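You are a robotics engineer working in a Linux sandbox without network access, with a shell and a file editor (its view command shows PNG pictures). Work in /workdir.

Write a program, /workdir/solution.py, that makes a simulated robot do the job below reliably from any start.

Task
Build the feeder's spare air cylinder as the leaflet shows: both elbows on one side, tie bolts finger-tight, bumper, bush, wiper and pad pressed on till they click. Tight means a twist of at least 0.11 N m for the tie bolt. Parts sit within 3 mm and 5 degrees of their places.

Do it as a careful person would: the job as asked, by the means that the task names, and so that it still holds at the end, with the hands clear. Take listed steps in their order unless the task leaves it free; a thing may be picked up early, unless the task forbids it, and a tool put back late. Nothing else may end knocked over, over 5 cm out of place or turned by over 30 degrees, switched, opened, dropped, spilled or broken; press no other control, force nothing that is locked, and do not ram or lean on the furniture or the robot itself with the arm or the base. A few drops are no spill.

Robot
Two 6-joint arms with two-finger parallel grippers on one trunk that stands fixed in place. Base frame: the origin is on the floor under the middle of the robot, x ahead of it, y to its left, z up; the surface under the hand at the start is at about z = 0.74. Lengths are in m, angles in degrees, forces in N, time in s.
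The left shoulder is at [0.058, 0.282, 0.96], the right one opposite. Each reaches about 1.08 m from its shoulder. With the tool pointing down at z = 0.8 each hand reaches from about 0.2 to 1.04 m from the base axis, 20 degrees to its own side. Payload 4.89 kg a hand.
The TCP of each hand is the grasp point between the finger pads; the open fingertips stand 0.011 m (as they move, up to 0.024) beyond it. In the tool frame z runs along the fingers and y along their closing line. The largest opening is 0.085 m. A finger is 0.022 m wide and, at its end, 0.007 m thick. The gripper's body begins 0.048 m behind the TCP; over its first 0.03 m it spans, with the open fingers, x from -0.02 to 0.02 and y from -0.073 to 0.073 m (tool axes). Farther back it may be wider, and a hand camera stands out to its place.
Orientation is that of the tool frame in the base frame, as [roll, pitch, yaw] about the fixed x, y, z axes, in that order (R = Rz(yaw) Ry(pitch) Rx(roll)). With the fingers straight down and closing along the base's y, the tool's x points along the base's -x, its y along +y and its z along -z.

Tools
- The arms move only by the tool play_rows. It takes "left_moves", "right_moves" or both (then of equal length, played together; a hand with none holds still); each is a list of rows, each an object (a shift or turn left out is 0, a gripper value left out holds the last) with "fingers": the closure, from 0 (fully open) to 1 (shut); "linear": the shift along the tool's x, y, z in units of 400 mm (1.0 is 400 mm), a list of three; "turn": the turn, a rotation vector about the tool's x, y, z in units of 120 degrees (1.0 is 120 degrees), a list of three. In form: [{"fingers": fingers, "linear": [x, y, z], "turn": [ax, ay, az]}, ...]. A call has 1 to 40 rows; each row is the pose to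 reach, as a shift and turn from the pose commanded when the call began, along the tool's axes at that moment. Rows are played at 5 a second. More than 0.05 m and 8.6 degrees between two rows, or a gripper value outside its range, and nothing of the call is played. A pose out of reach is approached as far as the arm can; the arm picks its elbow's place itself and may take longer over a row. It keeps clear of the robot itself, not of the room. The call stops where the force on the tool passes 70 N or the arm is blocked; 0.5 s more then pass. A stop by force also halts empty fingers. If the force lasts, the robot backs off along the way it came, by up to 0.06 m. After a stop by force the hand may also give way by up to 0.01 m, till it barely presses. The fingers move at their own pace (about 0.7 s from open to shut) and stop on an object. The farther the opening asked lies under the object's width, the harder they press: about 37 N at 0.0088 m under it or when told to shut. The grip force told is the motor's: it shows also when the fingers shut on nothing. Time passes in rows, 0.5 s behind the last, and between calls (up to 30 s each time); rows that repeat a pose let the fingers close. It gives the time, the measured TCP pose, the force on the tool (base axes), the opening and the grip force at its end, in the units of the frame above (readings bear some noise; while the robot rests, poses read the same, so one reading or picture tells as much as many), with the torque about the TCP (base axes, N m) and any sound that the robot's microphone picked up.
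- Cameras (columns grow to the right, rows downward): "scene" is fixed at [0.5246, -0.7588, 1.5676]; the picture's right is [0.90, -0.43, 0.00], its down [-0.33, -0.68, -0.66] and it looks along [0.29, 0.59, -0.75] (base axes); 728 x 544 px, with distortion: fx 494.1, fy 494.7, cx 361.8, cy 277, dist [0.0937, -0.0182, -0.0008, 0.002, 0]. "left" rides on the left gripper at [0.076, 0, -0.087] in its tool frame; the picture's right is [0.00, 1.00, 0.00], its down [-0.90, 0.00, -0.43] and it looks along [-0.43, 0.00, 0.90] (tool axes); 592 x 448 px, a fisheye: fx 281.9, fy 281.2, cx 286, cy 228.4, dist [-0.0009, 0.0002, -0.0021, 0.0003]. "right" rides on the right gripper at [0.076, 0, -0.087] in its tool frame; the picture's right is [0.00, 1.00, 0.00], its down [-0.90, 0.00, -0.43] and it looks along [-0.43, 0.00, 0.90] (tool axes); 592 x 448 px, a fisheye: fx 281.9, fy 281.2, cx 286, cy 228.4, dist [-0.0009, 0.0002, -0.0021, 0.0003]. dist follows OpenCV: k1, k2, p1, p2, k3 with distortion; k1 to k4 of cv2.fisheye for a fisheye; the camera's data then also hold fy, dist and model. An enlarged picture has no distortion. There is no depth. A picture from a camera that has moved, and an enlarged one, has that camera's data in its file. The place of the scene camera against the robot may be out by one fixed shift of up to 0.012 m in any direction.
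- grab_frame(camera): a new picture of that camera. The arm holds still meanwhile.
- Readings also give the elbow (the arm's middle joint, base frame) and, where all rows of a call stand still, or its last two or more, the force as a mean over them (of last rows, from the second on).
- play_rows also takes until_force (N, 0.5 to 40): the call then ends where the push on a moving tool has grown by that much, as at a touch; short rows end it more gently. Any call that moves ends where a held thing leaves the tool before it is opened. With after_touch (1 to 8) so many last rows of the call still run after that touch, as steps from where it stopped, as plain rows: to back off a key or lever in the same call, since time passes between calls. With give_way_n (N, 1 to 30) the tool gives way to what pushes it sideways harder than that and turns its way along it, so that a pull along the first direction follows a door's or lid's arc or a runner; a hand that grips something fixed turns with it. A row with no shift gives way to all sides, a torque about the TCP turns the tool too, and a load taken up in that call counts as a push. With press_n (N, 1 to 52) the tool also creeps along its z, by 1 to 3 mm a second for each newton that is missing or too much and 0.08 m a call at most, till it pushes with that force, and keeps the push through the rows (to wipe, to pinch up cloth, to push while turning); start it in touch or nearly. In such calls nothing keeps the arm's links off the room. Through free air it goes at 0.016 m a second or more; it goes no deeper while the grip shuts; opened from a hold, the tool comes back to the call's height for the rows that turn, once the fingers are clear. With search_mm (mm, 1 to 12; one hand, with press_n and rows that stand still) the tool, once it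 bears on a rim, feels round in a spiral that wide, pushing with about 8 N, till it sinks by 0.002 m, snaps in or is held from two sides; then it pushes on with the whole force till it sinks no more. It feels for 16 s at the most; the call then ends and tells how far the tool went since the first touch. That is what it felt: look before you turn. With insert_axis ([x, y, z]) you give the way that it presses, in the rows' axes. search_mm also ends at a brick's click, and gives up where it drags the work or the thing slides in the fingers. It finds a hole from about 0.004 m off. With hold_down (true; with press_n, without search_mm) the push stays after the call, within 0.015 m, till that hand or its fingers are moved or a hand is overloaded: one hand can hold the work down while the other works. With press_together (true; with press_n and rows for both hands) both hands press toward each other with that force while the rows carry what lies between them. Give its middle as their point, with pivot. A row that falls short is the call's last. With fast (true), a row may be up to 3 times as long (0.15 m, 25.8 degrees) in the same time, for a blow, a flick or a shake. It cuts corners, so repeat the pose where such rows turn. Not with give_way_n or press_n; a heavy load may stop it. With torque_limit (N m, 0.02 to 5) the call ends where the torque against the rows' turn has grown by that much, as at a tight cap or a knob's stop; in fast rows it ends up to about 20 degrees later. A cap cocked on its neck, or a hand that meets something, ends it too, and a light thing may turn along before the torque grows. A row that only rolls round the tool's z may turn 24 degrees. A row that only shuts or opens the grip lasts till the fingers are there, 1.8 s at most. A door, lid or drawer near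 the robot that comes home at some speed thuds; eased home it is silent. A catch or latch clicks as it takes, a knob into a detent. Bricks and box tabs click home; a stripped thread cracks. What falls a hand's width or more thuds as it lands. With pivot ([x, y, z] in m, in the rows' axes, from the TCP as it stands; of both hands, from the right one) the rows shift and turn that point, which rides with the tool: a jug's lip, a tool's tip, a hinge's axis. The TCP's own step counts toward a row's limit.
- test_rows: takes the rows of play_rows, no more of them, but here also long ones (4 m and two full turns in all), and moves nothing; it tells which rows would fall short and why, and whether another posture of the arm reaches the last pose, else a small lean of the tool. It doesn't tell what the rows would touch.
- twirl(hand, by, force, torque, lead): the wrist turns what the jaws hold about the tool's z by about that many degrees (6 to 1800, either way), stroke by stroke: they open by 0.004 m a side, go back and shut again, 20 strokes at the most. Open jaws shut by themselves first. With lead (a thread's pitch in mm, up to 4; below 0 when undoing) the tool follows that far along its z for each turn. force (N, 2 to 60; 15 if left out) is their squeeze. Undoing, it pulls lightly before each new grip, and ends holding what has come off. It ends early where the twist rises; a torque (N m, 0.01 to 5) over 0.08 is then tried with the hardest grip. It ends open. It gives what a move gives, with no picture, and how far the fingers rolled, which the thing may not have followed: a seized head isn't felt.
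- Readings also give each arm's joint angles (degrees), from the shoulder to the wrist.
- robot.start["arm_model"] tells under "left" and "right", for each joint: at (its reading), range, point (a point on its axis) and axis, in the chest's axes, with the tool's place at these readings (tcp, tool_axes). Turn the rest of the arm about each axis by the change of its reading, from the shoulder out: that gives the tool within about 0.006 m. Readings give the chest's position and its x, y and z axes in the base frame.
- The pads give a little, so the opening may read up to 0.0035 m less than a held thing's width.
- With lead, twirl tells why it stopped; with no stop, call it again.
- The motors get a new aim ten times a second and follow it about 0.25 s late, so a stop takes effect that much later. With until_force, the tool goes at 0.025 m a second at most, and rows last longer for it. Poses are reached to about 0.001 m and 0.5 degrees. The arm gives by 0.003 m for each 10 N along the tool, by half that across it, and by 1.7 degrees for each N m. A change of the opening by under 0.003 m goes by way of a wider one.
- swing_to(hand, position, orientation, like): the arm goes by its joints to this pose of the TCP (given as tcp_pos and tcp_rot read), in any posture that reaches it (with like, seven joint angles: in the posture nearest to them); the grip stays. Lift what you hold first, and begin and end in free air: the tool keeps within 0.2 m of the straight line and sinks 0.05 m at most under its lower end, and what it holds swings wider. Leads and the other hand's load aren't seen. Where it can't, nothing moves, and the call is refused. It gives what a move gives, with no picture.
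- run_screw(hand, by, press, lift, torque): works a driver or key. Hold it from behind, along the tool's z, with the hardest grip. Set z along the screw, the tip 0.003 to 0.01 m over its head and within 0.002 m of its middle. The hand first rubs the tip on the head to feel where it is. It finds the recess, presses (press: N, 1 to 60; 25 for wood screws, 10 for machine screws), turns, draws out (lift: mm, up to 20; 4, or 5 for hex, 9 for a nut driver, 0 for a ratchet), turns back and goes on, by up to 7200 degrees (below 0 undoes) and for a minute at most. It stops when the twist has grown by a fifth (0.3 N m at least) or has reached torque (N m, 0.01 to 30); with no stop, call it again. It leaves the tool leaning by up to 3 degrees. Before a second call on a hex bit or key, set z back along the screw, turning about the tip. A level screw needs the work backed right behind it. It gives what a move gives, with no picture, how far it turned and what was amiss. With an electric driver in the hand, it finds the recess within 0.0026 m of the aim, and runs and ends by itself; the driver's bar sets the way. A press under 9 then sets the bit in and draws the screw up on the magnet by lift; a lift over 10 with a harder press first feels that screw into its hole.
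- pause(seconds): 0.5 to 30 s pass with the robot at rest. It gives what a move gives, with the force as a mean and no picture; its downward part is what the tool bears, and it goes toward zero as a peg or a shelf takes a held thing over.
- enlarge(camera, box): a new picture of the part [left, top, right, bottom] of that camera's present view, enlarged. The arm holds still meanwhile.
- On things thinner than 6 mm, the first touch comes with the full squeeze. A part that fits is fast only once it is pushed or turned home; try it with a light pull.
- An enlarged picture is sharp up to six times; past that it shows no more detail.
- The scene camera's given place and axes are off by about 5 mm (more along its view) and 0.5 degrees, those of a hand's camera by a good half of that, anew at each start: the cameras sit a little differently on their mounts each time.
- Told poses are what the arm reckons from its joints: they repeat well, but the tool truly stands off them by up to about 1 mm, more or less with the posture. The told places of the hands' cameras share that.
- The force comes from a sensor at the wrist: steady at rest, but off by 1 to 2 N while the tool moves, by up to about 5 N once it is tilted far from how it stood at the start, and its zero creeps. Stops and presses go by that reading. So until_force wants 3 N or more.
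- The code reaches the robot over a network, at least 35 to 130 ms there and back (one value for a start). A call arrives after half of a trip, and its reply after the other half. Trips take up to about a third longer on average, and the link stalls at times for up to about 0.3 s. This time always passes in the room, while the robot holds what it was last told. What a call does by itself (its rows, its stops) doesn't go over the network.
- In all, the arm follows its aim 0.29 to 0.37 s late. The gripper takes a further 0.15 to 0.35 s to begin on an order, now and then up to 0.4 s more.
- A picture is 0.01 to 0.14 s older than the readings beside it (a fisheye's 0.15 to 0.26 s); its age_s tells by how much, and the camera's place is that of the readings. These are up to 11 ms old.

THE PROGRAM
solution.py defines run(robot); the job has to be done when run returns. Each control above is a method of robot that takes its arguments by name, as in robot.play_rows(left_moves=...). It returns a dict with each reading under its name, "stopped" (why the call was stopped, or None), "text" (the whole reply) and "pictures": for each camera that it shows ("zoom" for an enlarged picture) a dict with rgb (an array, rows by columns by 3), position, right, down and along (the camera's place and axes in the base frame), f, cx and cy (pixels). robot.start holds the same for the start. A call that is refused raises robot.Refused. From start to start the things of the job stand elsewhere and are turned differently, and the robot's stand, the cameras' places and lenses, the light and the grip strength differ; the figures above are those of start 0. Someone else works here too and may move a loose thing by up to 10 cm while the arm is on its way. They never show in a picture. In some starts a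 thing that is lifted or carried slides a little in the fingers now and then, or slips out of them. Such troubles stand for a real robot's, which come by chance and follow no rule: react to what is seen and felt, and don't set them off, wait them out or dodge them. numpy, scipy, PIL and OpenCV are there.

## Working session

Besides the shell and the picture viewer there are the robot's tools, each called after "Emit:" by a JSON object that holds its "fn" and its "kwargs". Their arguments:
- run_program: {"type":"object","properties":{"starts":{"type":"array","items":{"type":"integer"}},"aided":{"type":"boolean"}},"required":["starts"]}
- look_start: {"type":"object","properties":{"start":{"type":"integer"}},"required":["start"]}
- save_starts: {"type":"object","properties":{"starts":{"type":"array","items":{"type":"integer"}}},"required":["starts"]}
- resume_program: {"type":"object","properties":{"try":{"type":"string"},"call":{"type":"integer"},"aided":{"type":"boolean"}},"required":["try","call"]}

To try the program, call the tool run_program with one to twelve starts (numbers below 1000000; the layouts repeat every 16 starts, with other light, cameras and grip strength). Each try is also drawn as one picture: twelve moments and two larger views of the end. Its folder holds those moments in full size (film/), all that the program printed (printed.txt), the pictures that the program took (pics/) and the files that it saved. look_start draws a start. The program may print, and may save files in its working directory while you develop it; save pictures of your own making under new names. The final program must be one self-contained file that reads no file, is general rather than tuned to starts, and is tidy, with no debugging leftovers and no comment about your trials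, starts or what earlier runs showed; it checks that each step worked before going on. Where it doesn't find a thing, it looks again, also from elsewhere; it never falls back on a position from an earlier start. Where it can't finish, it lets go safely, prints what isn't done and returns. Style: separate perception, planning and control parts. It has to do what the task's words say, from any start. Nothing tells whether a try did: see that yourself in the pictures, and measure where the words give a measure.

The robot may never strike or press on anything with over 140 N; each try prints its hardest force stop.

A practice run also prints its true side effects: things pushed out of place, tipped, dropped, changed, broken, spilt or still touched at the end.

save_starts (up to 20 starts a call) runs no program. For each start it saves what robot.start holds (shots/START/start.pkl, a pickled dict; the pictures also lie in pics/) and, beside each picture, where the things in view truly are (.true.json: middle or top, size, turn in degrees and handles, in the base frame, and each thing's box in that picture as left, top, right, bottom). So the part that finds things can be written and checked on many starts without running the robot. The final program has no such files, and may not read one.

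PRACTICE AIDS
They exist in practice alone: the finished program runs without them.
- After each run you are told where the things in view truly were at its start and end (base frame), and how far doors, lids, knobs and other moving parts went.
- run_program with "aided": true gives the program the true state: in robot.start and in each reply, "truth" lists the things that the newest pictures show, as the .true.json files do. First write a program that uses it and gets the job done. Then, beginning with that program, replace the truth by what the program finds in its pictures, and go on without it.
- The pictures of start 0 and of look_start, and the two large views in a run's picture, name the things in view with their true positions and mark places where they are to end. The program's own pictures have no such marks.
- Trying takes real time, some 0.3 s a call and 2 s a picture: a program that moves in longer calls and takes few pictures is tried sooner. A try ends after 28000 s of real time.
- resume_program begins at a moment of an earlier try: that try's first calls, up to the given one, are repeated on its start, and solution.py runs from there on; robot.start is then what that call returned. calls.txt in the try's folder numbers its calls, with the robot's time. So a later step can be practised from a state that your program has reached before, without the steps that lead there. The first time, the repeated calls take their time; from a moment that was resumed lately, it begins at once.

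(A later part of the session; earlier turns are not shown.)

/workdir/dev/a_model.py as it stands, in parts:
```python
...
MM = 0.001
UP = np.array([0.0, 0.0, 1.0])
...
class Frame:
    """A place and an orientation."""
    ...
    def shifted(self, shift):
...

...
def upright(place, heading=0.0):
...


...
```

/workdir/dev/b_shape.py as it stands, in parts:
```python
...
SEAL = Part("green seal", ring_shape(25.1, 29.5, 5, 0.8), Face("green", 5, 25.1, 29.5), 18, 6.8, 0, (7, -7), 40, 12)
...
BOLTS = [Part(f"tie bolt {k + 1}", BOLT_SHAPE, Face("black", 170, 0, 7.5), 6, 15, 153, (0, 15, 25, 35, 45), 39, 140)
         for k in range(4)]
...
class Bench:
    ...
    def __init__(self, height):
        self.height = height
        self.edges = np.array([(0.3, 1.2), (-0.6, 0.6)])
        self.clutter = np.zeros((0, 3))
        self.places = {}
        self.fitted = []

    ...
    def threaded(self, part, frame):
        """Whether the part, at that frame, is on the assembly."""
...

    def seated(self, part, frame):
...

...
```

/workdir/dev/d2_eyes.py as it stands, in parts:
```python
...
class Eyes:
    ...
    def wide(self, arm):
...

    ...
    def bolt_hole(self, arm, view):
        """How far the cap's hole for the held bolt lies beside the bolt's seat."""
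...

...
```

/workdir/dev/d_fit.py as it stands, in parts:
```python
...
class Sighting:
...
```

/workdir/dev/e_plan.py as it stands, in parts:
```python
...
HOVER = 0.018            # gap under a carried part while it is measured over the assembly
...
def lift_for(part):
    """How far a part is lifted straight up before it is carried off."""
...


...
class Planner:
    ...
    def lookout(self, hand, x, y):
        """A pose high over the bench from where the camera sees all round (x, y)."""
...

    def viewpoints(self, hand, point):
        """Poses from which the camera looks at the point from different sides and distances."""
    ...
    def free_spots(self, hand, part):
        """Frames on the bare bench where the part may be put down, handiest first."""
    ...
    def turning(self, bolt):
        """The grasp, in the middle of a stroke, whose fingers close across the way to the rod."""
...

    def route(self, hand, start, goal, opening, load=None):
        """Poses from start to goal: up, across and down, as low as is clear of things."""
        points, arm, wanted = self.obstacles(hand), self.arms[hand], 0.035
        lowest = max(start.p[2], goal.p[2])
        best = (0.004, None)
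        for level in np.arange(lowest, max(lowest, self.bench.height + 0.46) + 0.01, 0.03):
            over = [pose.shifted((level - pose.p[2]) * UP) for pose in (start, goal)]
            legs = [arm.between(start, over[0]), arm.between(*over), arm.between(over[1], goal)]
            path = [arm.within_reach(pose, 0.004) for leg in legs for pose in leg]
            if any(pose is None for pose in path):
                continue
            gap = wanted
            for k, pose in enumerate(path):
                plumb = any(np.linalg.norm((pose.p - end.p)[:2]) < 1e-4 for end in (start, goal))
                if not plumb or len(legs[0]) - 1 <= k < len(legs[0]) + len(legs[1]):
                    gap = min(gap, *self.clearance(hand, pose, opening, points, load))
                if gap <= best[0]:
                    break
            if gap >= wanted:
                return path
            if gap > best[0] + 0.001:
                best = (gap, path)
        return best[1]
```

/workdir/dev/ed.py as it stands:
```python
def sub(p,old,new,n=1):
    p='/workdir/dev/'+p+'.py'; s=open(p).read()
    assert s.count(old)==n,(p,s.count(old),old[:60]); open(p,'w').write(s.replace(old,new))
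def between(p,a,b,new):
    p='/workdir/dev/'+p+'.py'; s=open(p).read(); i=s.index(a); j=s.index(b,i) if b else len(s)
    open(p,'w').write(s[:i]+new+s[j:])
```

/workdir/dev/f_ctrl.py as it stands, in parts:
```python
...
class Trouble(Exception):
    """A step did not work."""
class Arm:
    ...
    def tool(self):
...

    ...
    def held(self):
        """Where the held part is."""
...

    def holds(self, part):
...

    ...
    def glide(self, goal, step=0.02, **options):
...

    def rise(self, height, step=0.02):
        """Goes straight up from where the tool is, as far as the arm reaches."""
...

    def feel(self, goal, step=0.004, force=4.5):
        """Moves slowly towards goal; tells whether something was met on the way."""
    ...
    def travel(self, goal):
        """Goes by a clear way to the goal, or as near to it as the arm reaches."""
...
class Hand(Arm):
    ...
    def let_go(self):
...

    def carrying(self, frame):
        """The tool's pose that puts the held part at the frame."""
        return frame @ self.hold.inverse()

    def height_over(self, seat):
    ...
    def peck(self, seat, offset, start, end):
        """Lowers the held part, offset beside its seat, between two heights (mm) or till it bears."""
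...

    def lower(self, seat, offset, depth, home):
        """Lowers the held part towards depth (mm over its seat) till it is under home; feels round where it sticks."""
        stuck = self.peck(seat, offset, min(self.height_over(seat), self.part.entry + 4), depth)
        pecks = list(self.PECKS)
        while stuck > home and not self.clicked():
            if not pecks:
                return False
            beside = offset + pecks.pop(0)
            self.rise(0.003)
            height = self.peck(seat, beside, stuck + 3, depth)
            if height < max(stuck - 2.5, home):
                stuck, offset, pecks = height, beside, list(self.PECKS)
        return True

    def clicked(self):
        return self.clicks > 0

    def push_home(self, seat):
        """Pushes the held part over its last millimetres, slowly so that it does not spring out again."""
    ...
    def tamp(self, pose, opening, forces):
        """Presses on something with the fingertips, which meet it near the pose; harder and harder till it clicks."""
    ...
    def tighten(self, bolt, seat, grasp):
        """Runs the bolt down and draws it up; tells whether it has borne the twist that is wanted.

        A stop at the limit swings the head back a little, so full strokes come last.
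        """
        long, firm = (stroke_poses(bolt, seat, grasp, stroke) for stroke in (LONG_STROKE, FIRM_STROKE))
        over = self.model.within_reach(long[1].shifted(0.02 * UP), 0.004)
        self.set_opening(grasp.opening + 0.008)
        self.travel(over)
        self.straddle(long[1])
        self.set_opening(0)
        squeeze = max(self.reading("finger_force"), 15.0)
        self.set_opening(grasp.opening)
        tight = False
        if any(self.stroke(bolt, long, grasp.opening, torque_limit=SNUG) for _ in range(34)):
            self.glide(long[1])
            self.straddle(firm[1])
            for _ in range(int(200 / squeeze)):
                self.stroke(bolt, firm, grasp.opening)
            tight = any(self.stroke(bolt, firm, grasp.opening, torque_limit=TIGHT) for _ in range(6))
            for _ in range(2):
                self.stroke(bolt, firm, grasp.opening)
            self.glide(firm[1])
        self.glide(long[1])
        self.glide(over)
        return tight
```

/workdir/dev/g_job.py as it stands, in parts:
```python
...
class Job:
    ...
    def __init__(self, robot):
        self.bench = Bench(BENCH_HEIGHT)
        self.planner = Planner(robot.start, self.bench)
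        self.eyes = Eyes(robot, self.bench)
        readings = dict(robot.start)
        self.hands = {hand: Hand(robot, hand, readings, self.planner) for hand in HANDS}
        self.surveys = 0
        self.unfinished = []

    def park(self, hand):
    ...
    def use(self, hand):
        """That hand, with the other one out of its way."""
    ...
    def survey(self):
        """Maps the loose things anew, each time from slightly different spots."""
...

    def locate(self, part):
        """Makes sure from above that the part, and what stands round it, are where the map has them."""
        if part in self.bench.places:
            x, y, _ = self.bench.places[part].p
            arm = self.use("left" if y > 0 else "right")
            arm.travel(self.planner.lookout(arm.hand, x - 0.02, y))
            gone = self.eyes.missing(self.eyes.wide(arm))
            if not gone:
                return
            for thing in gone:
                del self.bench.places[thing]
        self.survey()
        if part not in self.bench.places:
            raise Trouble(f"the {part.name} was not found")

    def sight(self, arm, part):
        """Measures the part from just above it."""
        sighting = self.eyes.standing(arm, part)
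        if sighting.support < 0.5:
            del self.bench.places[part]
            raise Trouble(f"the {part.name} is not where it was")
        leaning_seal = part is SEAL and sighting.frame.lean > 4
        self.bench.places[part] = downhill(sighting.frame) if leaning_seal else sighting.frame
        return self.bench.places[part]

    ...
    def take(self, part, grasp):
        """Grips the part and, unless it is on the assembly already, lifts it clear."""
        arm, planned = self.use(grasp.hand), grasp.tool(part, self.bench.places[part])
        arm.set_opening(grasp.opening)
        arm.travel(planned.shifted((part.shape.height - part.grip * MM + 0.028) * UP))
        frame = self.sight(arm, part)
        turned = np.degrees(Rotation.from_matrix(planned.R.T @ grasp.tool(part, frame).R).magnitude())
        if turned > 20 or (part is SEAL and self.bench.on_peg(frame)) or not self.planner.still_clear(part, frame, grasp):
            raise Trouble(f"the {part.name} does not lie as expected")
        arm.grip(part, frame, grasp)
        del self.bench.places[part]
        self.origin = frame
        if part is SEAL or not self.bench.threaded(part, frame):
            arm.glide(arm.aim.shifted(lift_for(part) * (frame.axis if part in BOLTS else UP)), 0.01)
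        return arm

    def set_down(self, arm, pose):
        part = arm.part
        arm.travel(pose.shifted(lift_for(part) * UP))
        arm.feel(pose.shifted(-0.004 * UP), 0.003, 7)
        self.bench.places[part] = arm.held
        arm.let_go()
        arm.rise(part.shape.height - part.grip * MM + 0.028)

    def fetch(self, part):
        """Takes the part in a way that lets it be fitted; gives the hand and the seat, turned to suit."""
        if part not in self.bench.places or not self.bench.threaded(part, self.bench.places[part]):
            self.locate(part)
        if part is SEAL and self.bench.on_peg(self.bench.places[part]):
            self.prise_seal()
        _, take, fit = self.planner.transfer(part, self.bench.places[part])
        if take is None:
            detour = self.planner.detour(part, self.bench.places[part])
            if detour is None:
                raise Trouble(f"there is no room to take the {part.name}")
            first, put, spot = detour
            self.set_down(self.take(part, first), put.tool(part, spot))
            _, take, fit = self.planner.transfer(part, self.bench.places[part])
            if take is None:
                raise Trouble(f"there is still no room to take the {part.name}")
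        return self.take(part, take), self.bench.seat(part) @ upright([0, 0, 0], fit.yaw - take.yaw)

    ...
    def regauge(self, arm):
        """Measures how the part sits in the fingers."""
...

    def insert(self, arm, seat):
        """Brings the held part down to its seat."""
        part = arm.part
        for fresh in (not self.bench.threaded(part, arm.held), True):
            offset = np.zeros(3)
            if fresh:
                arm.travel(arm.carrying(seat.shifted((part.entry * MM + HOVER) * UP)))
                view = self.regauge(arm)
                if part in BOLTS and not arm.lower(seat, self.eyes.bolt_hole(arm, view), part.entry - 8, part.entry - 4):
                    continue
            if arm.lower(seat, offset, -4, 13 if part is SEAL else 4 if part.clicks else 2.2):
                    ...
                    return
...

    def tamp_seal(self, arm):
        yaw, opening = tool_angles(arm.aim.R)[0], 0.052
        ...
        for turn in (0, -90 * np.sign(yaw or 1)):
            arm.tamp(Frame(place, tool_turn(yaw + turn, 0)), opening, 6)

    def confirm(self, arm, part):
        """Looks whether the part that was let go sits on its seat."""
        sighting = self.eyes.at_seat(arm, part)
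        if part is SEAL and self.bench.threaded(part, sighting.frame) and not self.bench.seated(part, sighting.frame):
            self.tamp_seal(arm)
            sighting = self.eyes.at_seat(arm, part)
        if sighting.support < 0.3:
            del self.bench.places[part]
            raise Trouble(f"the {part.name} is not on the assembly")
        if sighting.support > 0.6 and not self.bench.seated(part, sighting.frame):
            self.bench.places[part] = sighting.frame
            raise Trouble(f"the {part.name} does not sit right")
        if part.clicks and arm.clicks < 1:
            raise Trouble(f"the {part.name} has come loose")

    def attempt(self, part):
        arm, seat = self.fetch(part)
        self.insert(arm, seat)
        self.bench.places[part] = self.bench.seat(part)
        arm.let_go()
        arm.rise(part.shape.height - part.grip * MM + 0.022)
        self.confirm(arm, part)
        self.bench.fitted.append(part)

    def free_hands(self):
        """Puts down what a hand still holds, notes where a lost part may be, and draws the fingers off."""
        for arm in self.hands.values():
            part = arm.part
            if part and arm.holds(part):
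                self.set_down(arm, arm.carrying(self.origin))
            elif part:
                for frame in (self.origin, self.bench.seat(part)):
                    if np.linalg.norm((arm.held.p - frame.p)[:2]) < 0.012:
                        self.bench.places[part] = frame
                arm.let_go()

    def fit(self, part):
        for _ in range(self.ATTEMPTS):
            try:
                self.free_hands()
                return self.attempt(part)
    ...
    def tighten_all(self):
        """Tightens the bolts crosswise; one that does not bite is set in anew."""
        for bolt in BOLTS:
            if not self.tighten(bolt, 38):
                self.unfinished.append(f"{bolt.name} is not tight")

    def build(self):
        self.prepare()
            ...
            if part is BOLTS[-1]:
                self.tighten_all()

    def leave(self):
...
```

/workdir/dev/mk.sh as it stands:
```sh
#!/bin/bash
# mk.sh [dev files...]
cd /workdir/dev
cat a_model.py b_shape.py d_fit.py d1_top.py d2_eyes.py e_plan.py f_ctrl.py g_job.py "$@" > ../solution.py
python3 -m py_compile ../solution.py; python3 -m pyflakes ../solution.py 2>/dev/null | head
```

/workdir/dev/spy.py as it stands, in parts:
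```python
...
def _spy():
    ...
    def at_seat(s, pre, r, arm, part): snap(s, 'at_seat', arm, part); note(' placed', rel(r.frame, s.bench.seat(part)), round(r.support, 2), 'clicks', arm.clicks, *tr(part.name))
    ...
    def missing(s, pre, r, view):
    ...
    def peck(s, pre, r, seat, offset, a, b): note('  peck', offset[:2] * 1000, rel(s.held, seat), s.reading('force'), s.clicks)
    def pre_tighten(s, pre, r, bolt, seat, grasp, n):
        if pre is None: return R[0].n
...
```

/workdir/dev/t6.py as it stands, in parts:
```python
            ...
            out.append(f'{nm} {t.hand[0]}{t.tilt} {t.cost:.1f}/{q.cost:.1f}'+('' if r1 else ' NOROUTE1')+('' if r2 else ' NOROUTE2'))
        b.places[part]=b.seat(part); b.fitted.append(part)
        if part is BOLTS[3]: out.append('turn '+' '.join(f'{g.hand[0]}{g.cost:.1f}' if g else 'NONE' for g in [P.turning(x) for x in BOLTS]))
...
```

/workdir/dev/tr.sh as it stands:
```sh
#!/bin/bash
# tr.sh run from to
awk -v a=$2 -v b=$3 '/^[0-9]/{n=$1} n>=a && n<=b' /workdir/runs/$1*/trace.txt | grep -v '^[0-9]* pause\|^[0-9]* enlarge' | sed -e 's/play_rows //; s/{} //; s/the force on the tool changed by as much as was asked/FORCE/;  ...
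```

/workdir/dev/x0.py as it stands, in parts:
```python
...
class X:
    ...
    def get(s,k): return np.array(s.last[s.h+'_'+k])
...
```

```bash
cd /workdir && f() { dev/tr.sh $1 $2 $3 330 | grep -v grab_frame | sed -e 's/ t=[0-9.]*//; s/ T\[[^]]*\]//' | cut -c1-260; }; f 028_start27 360 366; f 028_start29 346 351;  f 028_start29 379 384; f 028_start29 68 78; grep -H "left the\|leaves\|slip" runs/0[01]*/trace.txt runs/02[0-6]*/trace.txt | sed -e 's/ t=[0-9.]*//; s/ T\[[^]]*\]//' | cut -c1-250
```

```text
## [361]  seen tie bolt 3 r [-30.  -2.  -1.] d=[2.73 0.29 0.  ] r=[-0.02 -0.6  -0.  ] 0.91
362 r n=2 [0.7656, -0.2681, 0.948] [-179.4, -1.2, 150.1] F[-0.1, 1.1, -0.1] o=0.0287 g=0.1 
363 {'uf': 4.5} r n=7 [0.7652, -0.2674, 0.9231] [-179.5, -1.2, 150.1] F[0.0, 0.7, -0.4] o=0.0287 g=0.0 
364 r n=1 [0.7652, -0.2673, 0.9233] [-179.5, -1.1, 150.1] F[-0.1, 0.9, -0.2] o=0.0149 g=38.0 
365 r n=7 [0.767, -0.2682, 0.9723] [-179.4, -1.2, 150.1] F[-0.2, 0.8, -1.0] o=0.0 g=30.6 stopped in row 7: the held thing left the tool (sync)
## [365] PRINT Trying again: the tie bolt 3 left the fingers.
366 r n=1 [0.7661, -0.2678, 0.9734] [-179.5, -1.1, 150.1] F[-0.3, 1.0, -0.7] o=0.0228 g=0.0 
## [346]  seen tie bolt 1 r [60.  0.  2.] d=[ 1.43  2.16 -0.  ] r=[ 0.28 -0.34  0.02] 0.92
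347 r n=1 [0.7256, -0.0809, 0.9479] [178.0, 0.6, -119.9] F[-0.4, 0.2, -0.6] o=0.0288 g=0.0 
348 {'uf': 4.5} r n=7 [0.7256, -0.08, 0.9232] [178.1, 0.7, -119.9] F[-0.6, 0.3, 0.1] o=0.0288 g=0.2 
349 r n=1 [0.7256, -0.0801, 0.9233] [178.0, 0.7, -119.9] F[-0.5, 0.4, -0.1] o=0.0149 g=20.8 
350 r n=7 [0.7269, -0.0816, 0.9782] [178.1, 0.7, -119.9] F[-0.6, 0.1, -0.6] o=0.0 g=16.9 stopped in row 7: the held thing left the tool (sync)
## [350] PRINT Trying again: the tie bolt 1 left the fingers.
351 r n=1 [0.7268, -0.0814, 0.9773] [178.1, 0.7, -119.9] F[-0.4, 0.0, -0.2] o=0.0228 g=0.1 
## [379]  seen tie bolt 1 r [60.  1.  3.] d=[ 0.73  1.93 -0.  ] r=[0.26 0.05 0.  ] 0.93
380 r n=2 [0.7289, -0.0827, 0.9483] [176.9, 0.7, -120.0] F[-0.7, 0.4, 0.5] o=0.0288 g=0.0 
381 {'uf': 4.5} r n=7 [0.7284, -0.0817, 0.923] [176.9, 0.7, -120.0] F[-0.6, 0.0, 0.2] o=0.0288 g=0.0 
382 r n=1 [0.7283, -0.0818, 0.923] [177.0, 1.2, -120.0] F[-0.4, -0.2, 0.0] o=0.0149 g=20.7 
383 r n=7 [0.7309, -0.0841, 0.9709] [176.9, 1.1, -120.0] F[-0.3, -0.1, 0.1] o=0.0 g=16.1 stopped in row 7: the held thing left the tool (sync)
## [383] PRINT Trying again: the tie bolt 1 left the fingers.
384 r n=1 [0.7307, -0.0841, 0.9715] [177.0, 1.2, -120.0] F[-0.5, 0.3, 0.0] o=0.0228 g=0.1 
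68 l n=1 [0.5896, 0.4884, 0.8056] [-139.9, 0.2, -119.9] F[-0.5, 0.7, -0.7] o=0.03 g=0.0 
69 {'uf': 4.5} l n=6 [0.5902, 0.4886, 0.7816] [-140.0, 0.1, -119.9] F[0.0, 0.3, -0.7] o=0.03 g=0.1 
70 l n=12 [0.5973, 0.4844, 0.811] [-140.0, 0.1, -119.8] F[-0.7, 0.3, -1.9] o=0.03 g=0.1 
71 l n=1 [0.5974, 0.4844, 0.8112] [-139.9, 0.2, -119.9] F[-1.3, -0.2, -1.7] o=0.018 g=0.2 
## [71] PRINT Trying again: there is no clear way for the hand.
72 l n=20 [0.6078, 0.3805, 1.0899] [-179.9, 0.0, 180.0] F[-0.3, 1.3, -0.3] o=0.018 g=0.1 
75 l n=1 [0.6078, 0.3806, 1.0899] [-179.9, 0.0, 180.0] F[0.0, 1.3, -0.5] o=0.018 g=0.0 
76 l n=27 [0.6071, 0.4787, 0.8205] [-177.0, 0.1, 60.1] F[0.3, 0.1, -0.5] o=0.018 g=0.1 
## [78]  seen green seal l [-120.    0.   -3.] d=[ 0.18 -0.34  0.33] r=[1.71 0.55 0.02] 0.98 ([0.628, 0.465, 0.761], 0.751, 10)
runs/007_start11/trace.txt:70 play_rows {} l n=4 [0.6348, 0.3707, 0.7982] [179.5, 0.1, -165.1] F[0.4, -0.1, 0.2] o=0.0036 g=2.1 stopped in row 4 (left hand): the held thing left the tool; the commanded pose is now the measured one
runs/007_start11/trace.txt:91 play_rows {} l n=8 [0.746, -0.0352, 0.9541] [-179.9, 24.6, 150.0] F[-0.8, -0.3, -0.4] o=0.0 g=23.0 stopped in row 1 (left hand): the held thing left the tool; the commanded pose is now the measured one
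runs/008_start11/trace.txt:61 play_rows {} l n=5 [0.6348, 0.3712, 0.7932] [179.9, 0.4, -165.0] F[0.0, -0.3, -0.2] o=0.0 g=21.8 stopped in row 4 (left hand): the held thing left the tool; the commanded pose is now the measured one
runs/008_start11/trace.txt:## green seal stopped in row 4 (left hand): the held thing left the tool; the commanded pose is now the measured one 0.0 [ 0.1 -0.3 -0.2]
runs/008_start11/trace.txt:71 play_rows {} l n=5 [0.635, 0.3705, 0.8172] [-179.8, 0.0, -165.0] F[0.1, 0.1, -0.3] o=0.0 g=24.4 stopped in row 5 (left hand): the held thing left the tool; the commanded pose is now the measured one
runs/008_start11/trace.txt:## green seal stopped in row 5 (left hand): the held thing left the tool; the commanded pose is now the measured one 0.0 [ 1.8  0.6 -8.5]
runs/009_start11/trace.txt:56 play_rows {} l n=3 [0.6354, 0.371, 0.8003] [-180.0, 0.1, -165.1] F[0.6, 0.2, 0.2] o=0.0 g=23.7 stopped in row 3 (left hand): the held thing left the tool; the commanded pose is now the measured one
runs/009_start11/trace.txt:66 play_rows {} l n=3 [0.6337, 0.3709, 0.8061] [179.8, -0.1, -165.1] F[0.2, 0.2, -0.1] o=0.0036 g=1.8 stopped in row 3 (left hand): the held thing left the tool; the commanded pose is now the measured one
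runs/009_start11/trace.txt:76 play_rows {} l n=3 [0.6339, 0.3726, 0.7932] [-179.6, -0.2, -165.1] F[-0.6, -0.1, 0.0] o=0.0 g=12.7 stopped in row 3 (left hand): the held thing left the tool; the commanded pose is now the measured one
runs/009_start11/trace.txt:85 play_rows {} l n=1 [0.6347, 0.377, 0.7858] [-175.5, -1.2, -165.2] F[-1.5, 1.4, 7.7] o=0.0076 g=29.6 stopped in row 1 (left hand): the held thing left the tool; the commanded pose is now the measured one
runs/010_start11/trace.txt:60 play_rows {} l n=3 [0.6354, 0.371, 0.7863] [179.9, 0.0, -165.1] F[0.2, -0.3, 0.5] o=0.0704 g=0.1 stopped in row 3 (left hand): the held thing left the tool; the commanded pose is now the measured one
runs/010_start11/trace.txt:## 4 0.056 0.02 stopped in row 3 (left hand): the held thing left the tool; the commanded pose is now the measured one 0.0564 0.7852 [('green seal', [0.635, 0.371, 0.76], [0.758, 0.763], 0)]
runs/011_start11/trace.txt:32 play_rows {} l n=5 [0.6347, 0.3709, 0.806] [180.0, 0.1, -165.1] F[0.4, 0.1, 0.2] o=0.0 g=24.0 stopped in row 5 (left hand): the held thing left the tool; the commanded pose is now the measured one
runs/011_start27/trace.txt:32 play_rows {} l n=5 [0.6343, 0.3704, 0.8027] [179.7, 0.2, -164.9] F[-0.3, 0.6, -0.3] o=0.0 g=1.1 stopped in row 5 (left hand): the held thing left the tool; the commanded pose is now the measured one
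runs/011_start43/trace.txt:32 play_rows {} l n=5 [0.6353, 0.371, 0.7975] [180.0, -0.1, -165.1] F[0.1, 0.4, -0.1] o=0.0112 g=1.8 stopped in row 5 (left hand): the held thing left the tool; the commanded pose is now the measured one
runs/011_start59/trace.txt:32 play_rows {} l n=5 [0.6353, 0.371, 0.8065] [179.9, 0.2, -165.2] F[0.4, 0.3, 0.3] o=0.0 g=19.5 stopped in row 5 (left hand): the held thing left the tool; the commanded pose is now the measured one
runs/012_start0/trace.txt:30 play_rows {} l n=1 [0.7524, 0.3502, 0.7795] [179.8, 0.3, -180.0] F[0.4, -0.4, -0.6] o=0.0488 g=34.4 stopped in row 1 (left hand): the held thing left the tool; the commanded pose is now the measured one
runs/013_start0/trace.txt:8 play_rows {} l n=2 [0.7523, 0.3504, 0.7959] [180.0, 0.0, 180.0] F[0.2, 0.4, 0.1] o=0.0553 g=0.1 stopped in row 2 (left hand): the held thing left the tool; the commanded pose is now the measured one
runs/013_start0/trace.txt:19 play_rows {} l n=2 [0.7521, 0.35, 0.7966] [-179.9, 0.0, 180.0] F[0.3, 0.6, -0.4] o=0.0543 g=0.0 stopped in row 2 (left hand): the held thing left the tool; the commanded pose is now the measured one
runs/013_start0/trace.txt:30 play_rows {} l n=2 [0.7523, 0.35, 0.7917] [180.0, 0.0, 180.0] F[-0.4, 0.0, 0.3] o=0.0524 g=0.0 stopped in row 2 (left hand): the held thing left the tool; the commanded pose is now the measured one
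runs/013_start0/trace.txt:52 play_rows {} l n=2 [0.7521, 0.3497, 0.8051] [-179.9, 0.0, 180.0] F[0.4, 0.3, 0.1] o=0.046 g=0.0 stopped in row 2 (left hand): the held thing left the tool; the commanded pose is now the measured one
runs/013_start11/trace.txt:8 play_rows {} l n=2 [0.6345, 0.3715, 0.7944] [179.9, -0.1, -165.0] F[0.6, 0.5, -0.5] o=0.0544 g=0.1 stopped in row 2 (left hand): the held thing left the tool; the commanded pose is now the measured one
runs/013_start11/trace.txt:19 play_rows {} l n=2 [0.6349, 0.3711, 0.8123] [-179.9, 0.2, -165.0] F[0.6, -0.4, 0.0] o=0.0532 g=0.1 stopped in row 2 (left hand): the held thing left the tool; the commanded pose is now the measured one
runs/013_start11/trace.txt:30 play_rows {} l n=2 [0.6345, 0.3708, 0.8131] [-179.9, 0.3, -165.0] F[0.1, -0.1, -0.2] o=0.0556 g=0.0 stopped in row 2 (left hand): the held thing left the tool; the commanded pose is now the measured one
runs/013_start11/trace.txt:41 play_rows {} l n=2 [0.6351, 0.371, 0.8075] [180.0, 0.2, -165.0] F[0.5, 0.0, 0.0] o=0.0504 g=0.0 stopped in row 2 (left hand): the held thing left the tool; the commanded pose is now the measured one
runs/014_start0/trace.txt:26 play_rows {} l n=1 [0.7464, 0.3505, 0.7932] [-179.4, 45.0, -179.7] F[-2.1, 2.1, 3.2] o=0.0 g=15.7 stopped in row 1 (left hand): the held thing left the tool; the commanded pose is now the measured one
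runs/014_start11/trace.txt:16 play_rows {} l n=1 [0.6295, 0.3734, 0.7807] [179.6, 44.9, 165.0] F[-2.2, -0.1, 0.9] o=0.0488 g=24.1 stopped in row 1 (left hand): the held thing left the tool; the commanded pose is now the measured one
runs/015_start0/trace.txt:9 play_rows {} l n=1 [0.7518, 0.3496, 0.7936] [180.0, 0.1, 180.0] F[0.0, -0.1, -0.1] o=0.0516 g=0.0 stopped in row 1 (left hand): the held thing left the tool; the commanded pose is now the measured one
runs/015_start0/trace.txt:19 play_rows {} l n=1 [0.7526, 0.3498, 0.7943] [179.9, 0.1, 179.9] F[-0.1, 0.2, -0.1] o=0.0 g=3.7 stopped in row 1 (left hand): the held thing left the tool; the commanded pose is now the measured one
runs/015_start0/trace.txt:29 play_rows {} l n=1 [0.7518, 0.35, 0.7951] [-180.0, 0.0, 179.9] F[-0.1, -0.2, 0.3] o=0.0156 g=0.1 stopped in row 1 (left hand): the held thing left the tool; the commanded pose is now the measured one
runs/015_start11/trace.txt:9 play_rows {} l n=1 [0.6349, 0.3716, 0.7904] [179.9, 0.1, -164.7] F[0.2, -0.2, -0.1] o=0.0512 g=0.1 stopped in row 1 (left hand): the held thing left the tool; the commanded pose is now the measured one
runs/015_start11/trace.txt:19 play_rows {} l n=1 [0.635, 0.3712, 0.7949] [180.0, -0.1, -165.3] F[0.1, 0.0, -0.2] o=0.0 g=22.3 stopped in row 1 (left hand): the held thing left the tool; the commanded pose is now the measured one
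runs/015_start11/trace.txt:29 play_rows {} l n=1 [0.6353, 0.371, 0.7948] [179.9, 0.0, -164.8] F[0.0, 0.1, -0.1] o=0.0152 g=0.1 stopped in row 1 (left hand): the held thing left the tool; the commanded pose is now the measured one
runs/015_start27/trace.txt:9 play_rows {} l n=1 [0.6351, 0.3714, 0.7944] [-179.9, 0.2, -165.1] F[-0.1, -0.4, -0.1] o=0.0512 g=0.1 stopped in row 1 (left hand): the held thing left the tool; the commanded pose is now the measured one
runs/015_start27/trace.txt:19 play_rows {} l n=1 [0.635, 0.3707, 0.7948] [180.0, 0.0, -165.1] F[-0.1, 0.4, -0.4] o=0.0 g=28.6 stopped in row 1 (left hand): the held thing left the tool; the commanded pose is now the measured one
runs/017_start11/trace.txt:62 play_rows {} l n=4 [0.6328, 0.3383, 0.7901] [165.0, 0.2, 179.9] F[1.1, 0.0, 0.2] o=0.0 g=24.0 stopped in row 4 (left hand): the held thing left the tool; the commanded pose is now the measured one
runs/018_start11/trace.txt:38 play_rows {} l n=1 [0.6621, 0.344, 0.7836] [152.9, 0.1, -135.0] F[2.5, 0.7, 2.3] o=0.0 g=24.1 stopped in row 1 (left hand): the held thing left the tool; the commanded pose is now the measured one
runs/019_start0/trace.txt:13 play_rows {} l n=7 [0.7607, 0.3308, 0.788] [180.0, 0.0, -156.6] F[0.6, -0.2, 0.3] o=0.0 g=30.0 stopped in row 3 (left hand): the held thing left the tool; the commanded pose is now the measured one
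runs/019_start0/trace.txt:##    lift stopped in row 3 (left hand): the held thing left the tool; the commanded pose is now the measured one 0.0 [0. 0. 2.] 0 [[0.759, 0.273, 0.762]]
runs/019_start11/trace.txt:13 play_rows {} l n=7 [0.6425, 0.3513, 0.789] [179.9, -0.1, -156.4] F[0.3, 0.3, 0.0] o=0.0 g=22.3 stopped in row 3 (left hand): the held thing left the tool; the commanded pose is now the measured one
runs/019_start11/trace.txt:##    lift stopped in row 3 (left hand): the held thing left the tool; the commanded pose is now the measured one 0.0 [-0.92  0.4   2.  ] 0 [[0.628, 0.294, 0.762]]
runs/020_start0/trace.txt:63 play_rows {} l n=7 [0.7687, 0.342, 0.7886] [179.8, -0.1, -125.1] F[0.1, 0.3, -0.1] o=0.0 g=27.1 stopped in row 3 (left hand): the held thing left the tool; the commanded pose is now the measured one
runs/020_start0/trace.txt:##    lift stopped in row 3 (left hand): the held thing left the tool; the commanded pose is now the measured one 0.0 [0. 0. 2.] 0 [[0.758, 0.278, 0.762]]
runs/020_start11/trace.txt:61 play_rows {} l n=7 [0.6338, 0.348, 0.7892] [-179.8, 0.1, 177.8] F[0.1, -0.2, 0.2] o=0.0 g=23.8 stopped in row 3 (left hand): the held thing left the tool; the commanded pose is now the measured one
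runs/020_start11/trace.txt:##    lift stopped in row 3 (left hand): the held thing left the tool; the commanded pose is now the measured one 0.0 [0. 0. 2.] 0 [[0.629, 0.291, 0.762]]
runs/022_start11/trace.txt:270 play_rows {} r n=8 [0.7917, -0.3054, 0.9753] [179.6, -1.0, 179.9] F[-0.1, 0.2, 0.5] o=0.0 g=24.0 stopped in row 8 (right hand): the held thing left the tool; the commanded pose is now the measured one
```

```bash
cd /workdir && grep -c "push_home" dev/f_ctrl.py dev/g_job.py; python3 - <<'E'
exec(open('/workdir/dev/ed.py').read())
sub('g_job','''        self.surveys = 0
''','''        self.surveys = 0
        self.origins = {}
''')
between('g_job','    def locate(','    def sight(','''    def search_seat(self, arm, part):
        """Looks for the part on the assembly from two sides; gives the better sighting."""
        sightings = [Sighting(self.bench.seat(part), 0.0)]
        for pose in list(self.planner.viewpoints(arm.hand, self.bench.seat(part).p + part.grip * MM * UP))[:2]:
            arm.travel(pose)
            sightings.append(self.eyes.at_seat(arm, part))
        return max(sightings, key=lambda sighting: sighting.support)

    def locate(self, part):
        """Makes sure from above that the part, and what stands round it, are where the map has them."""
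        if part in self.bench.places:
            x, y, _ = self.bench.places[part].p
            arm = self.use("left" if y > 0 else "right")
            arm.travel(self.planner.lookout(arm.hand, x - 0.02, y))
            gone = self.eyes.missing(self.eyes.wide(arm))
            if not gone:
                return
            for thing in gone:
                del self.bench.places[thing]
        self.survey()
        if part not in self.bench.places:
            sighting = self.search_seat(self.use("right"), part)
            if sighting.support < 0.7 or not self.bench.threaded(part, sighting.frame):
                raise Trouble(f"the {part.name} was not found")
            self.bench.places[part] = sighting.frame

''')
sub('g_job','''        self.origin = frame
        if part is SEAL or not self.bench.threaded(part, frame):
            arm.glide(arm.aim.shifted(lift_for(part) * (frame.axis if part in BOLTS else UP)), 0.01)
        return arm
''','''        if not self.bench.threaded(part, frame):
            self.origins[part] = frame
        if part is SEAL or not self.bench.threaded(part, frame):
            arm.lift(lift_for(part) * (frame.axis if part in BOLTS else UP))
        return arm
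''')
between('g_job','    def set_down(','    def fetch(','''    def set_down(self, arm, frame):
        part = arm.part
        arm.travel(arm.carrying(frame.shifted(lift_for(part) * UP)))
        arm.lower(frame, -4, 13 if part is SEAL else 4)
        self.bench.places[part] = arm.held
        arm.withdraw()

''')
sub('g_job','self.set_down(self.take(part, first), put.tool(part, spot))','self.set_down(self.take(part, first), spot @ upright([0, 0, 0], put.yaw - first.yaw))')
between('g_job','    def insert(','    def tamp_seal(','''    def insert(self, arm, seat, anew):
        """Brings the held part down to its seat: from where it is if that is on the way, else from above."""
        part = arm.part
        depth, home = (4, 6) if part.clicks else (-4, 13 if part is SEAL else 2.2)
        for from_above in (anew or not self.bench.threaded(part, arm.held), True):
            if from_above:
                arm.travel(arm.carrying(seat.shifted((part.entry * MM + HOVER) * UP)))
                view = self.regauge(arm)
                if part in BOLTS and not arm.lower(seat.shifted(self.eyes.bolt_hole(arm, view)), part.entry - 8, part.entry - 4):
                    continue
            if arm.lower(seat, depth, home):
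                if part.clicks and not arm.clicked():
                    arm.push_home(seat)
                return
        raise Trouble(f"the {part.name} does not go home")

''')
sub('g_job','opening, 6)','opening, [6])')
between('g_job','    def confirm(','    def build(','''    def confirm(self, arm, part):
        """Looks whether the part that was let go sits on its seat."""
        sighting = self.eyes.at_seat(arm, part)
        if part is SEAL and self.bench.threaded(part, sighting.frame) and not self.bench.seated(part, sighting.frame):
            self.tamp_seal(arm)
            sighting = self.eyes.at_seat(arm, part)
        if sighting.support < 0.3:
            sighting = self.search_seat(arm, part)
        if sighting.support < 0.3:
            del self.bench.places[part]
            raise Trouble(f"the {part.name} is not on the assembly")
        if sighting.support > 0.6 and not self.bench.seated(part, sighting.frame):
            self.bench.places[part] = sighting.frame
            raise Trouble(f"the {part.name} does not sit right")
        if part.clicks:
            raise Trouble(f"the {part.name} has not clicked")

    def attempt(self, part, anew=False):
        arm, seat = self.fetch(part)
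        self.insert(arm, seat, anew)
        self.bench.places[part] = self.bench.seat(part)
        on_top = arm.tool.shifted((part.shape.height - part.grip * MM) * UP)
        arm.withdraw()
        if part.clicks and not arm.clicked():
            arm.tamp(on_top, max(part.width - 14, 20) * MM, [12, 18, 26])
        if not (part.clicks and arm.clicked()):
            self.confirm(arm, part)
        self.bench.fitted.add(part)

    def free_hands(self):
        """Puts back what a hand still holds, and notes where a part that it has lost may be."""
        for arm in self.hands.values():
            part = arm.part
            if part is None:
                continue
            origin = self.origins.get(part) or self.planner.free_spots(arm.hand, part)[0]
            if arm.holds(part):
                self.set_down(arm, origin)
                continue
            for frame in (origin, self.bench.seat(part)):
                if np.linalg.norm((arm.held.p - frame.p)[:2]) < 0.012:
                    self.bench.places[part] = frame
            arm.let_go()

    def fit(self, part):
        for _ in range(self.ATTEMPTS):
            try:
                self.free_hands()
                return self.attempt(part)
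            except Trouble as trouble:
                print(f"Trying again: {trouble}.")
        raise Trouble(f"the {part.name} could not be fitted")

    def reset(self, bolt):
        """Draws a bolt that does not bite and sets it in anew."""
        self.bench.fitted.discard(bolt)
        try:
            self.attempt(bolt, anew=True)
        except Trouble:
            self.fit(bolt)

    def tighten(self, bolt):
        for turn in range(4):
            if turn == 2:
                self.reset(bolt)
            try:
                grasp = self.planner.turning(bolt)
                if grasp is None:
                    raise Trouble(f"no hand can turn {bolt.name}")
                return self.use(grasp.hand).tighten(bolt, self.bench.seat(bolt), grasp)
            except Trouble as trouble:
                print(f"Trying again: {trouble}.")
        self.unfinished.append(f"{bolt.name} is not tight")

''')
sub('g_job','''                self.tighten_all()
''','''                for bolt in BOLTS:
                    self.tighten(bolt)
''')
sub('b_shape','self.fitted = []','self.fitted = set()')
# control
sub('f_ctrl','''    def carrying(self, frame):''','''    def withdraw(self):
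        """Lets go and rises till the fingers are clear of the part."""
        part = self.part
        self.let_go()
        self.rise(part.shape.height - part.grip * MM + 0.022)

    def lift(self, shift):
        """Draws the gripped part off its place, and lets it settle whenever it catches."""
        goal = self.aim.shifted(shift)
        for _ in range(3):
            if not self.feel(goal, 0.005, 6 if self.part.foot else 12):
                return
        self.glide(goal, 0.005)

    def carrying(self, frame):''')
between('f_ctrl','    def lower(','    def clicked(','''    def lower(self, seat, depth, home):
        """Lowers the held part towards depth (mm over the seat) till it is under home; feels round where it sticks."""
        offset, pecks = np.zeros(3), list(self.PECKS)
        start = min(self.height_over(seat), self.part.entry + 4) if self.height_over(seat) < self.part.entry + 30 else None
        stuck = self.peck(seat, offset, start, depth)
        while stuck > home and not self.clicked():
            if not pecks:
                return False
            beside = offset + pecks.pop(0)
            self.rise(0.003)
            height = self.peck(seat, beside, stuck + 3, depth)
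            if height < max(stuck - 2.5, home):
                stuck, offset, pecks = height, beside, list(self.PECKS)
        return True

'''.replace('''        start = min(self.height_over(seat), self.part.entry + 4) if self.height_over(seat) < self.part.entry + 30 else None
        stuck = self.peck(seat, offset, start, depth)''','''        stuck = self.peck(seat, offset, self.height_over(seat), depth)'''))
sub('f_ctrl','''        """Runs the bolt down and draws it up; tells whether it has borne the twist that is wanted.
''','''        """Runs the bolt down and draws it up till it bears the twist that is wanted.
''')
sub('f_ctrl','''        self.glide(over)
        return tight
''','''        self.glide(over)
        if not tight:
            raise Trouble(f"{bolt.name} does not come tight")
''')
# route by way of the open middle
sub('e_plan','''    def route(self, hand, start, goal, opening, load=None):
        """Poses from start to goal: up, across and down, as low as is clear of things."""
''','''    def route(self, hand, start, goal, opening, load=None):
        """Poses from start to goal, by way of a roomy place if there is no direct way."""
        path = self._hop(hand, start, goal, opening, load)
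        if path is None:
            roomy = Frame(np.array([0.6, 0.7 * self.arms[hand].base[1], self.bench.height + 0.4]), goal.R)
            hops = [self._hop(hand, *ends, opening, load) for ends in ((start, roomy), (roomy, goal))]
            path = None if None in hops else hops[0] + hops[1]
        return path

    def _hop(self, hand, start, goal, opening, load):
        """Poses from start to goal: up, across and down, as low as is clear of things."""
''')
sub('spy','def pre_tighten(s, pre, r, bolt, seat, grasp, n):','def pre_tighten(s, pre, r, bolt, seat, grasp):')
sub('t6','b.fitted.append(part)','b.fitted.add(part)')
E
dev/mk.sh rec.py spy.py; (python3 dev/t6.py 0 > /tmp/a0.txt & python3 dev/t6.py 1 > /tmp/a1.txt; wait; cat /tmp/a0.txt /tmp/a1.txt | awk -F'; ' '{printf "%s: ", substr($1,1,6); for(i=2;i<=NF;i++) if ($i ~ /turn|DETOUR|NO|[ \/][3-9]\.[0-9]/) printf "%s; ", $i; print ""}')
```

```text
dev/f_ctrl.py:1
dev/g_job.py:0
16 11 : 1 r15 0.0/3.0; turn r1.0 r1.0 r1.3 l1.0; 
18 10 : turn r1.0 r1.0 l1.0 l1.0; 
20 10 : turn r1.0 r1.0 r1.3 l1.0; 
22 9 v: turn r1.0 r1.0 l1.0 l1.0; 
24 8 v: turn r1.0 r1.0 l1.0 l1.0; 
26 10 : turn r1.0 r1.0 l1.0 l1.0; 
17 11 : turn l1.3 r1.0 l1.0 l1.1; 
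19 9 v: turn r1.0 r1.0 l1.0 l1.0; 
21 19 : cushion r0 3.6/0.0; turn r1.0 r1.0 l1.0 l1.0; 
23 9 v: 1 r15 0.1/4.0; turn r6.8 r1.1 r2.3 r1.3; 
25 11 : turn l1.3 r1.0 l1.2 l1.0; 
30 11 : turn l1.3 r1.0 l1.0 l1.1; 
```

```bash
cd /workdir && dev/mk.sh rec.py spy.py && grep -c "push_home\|search_seat\|_hop" solution.py
```

```text
8
```

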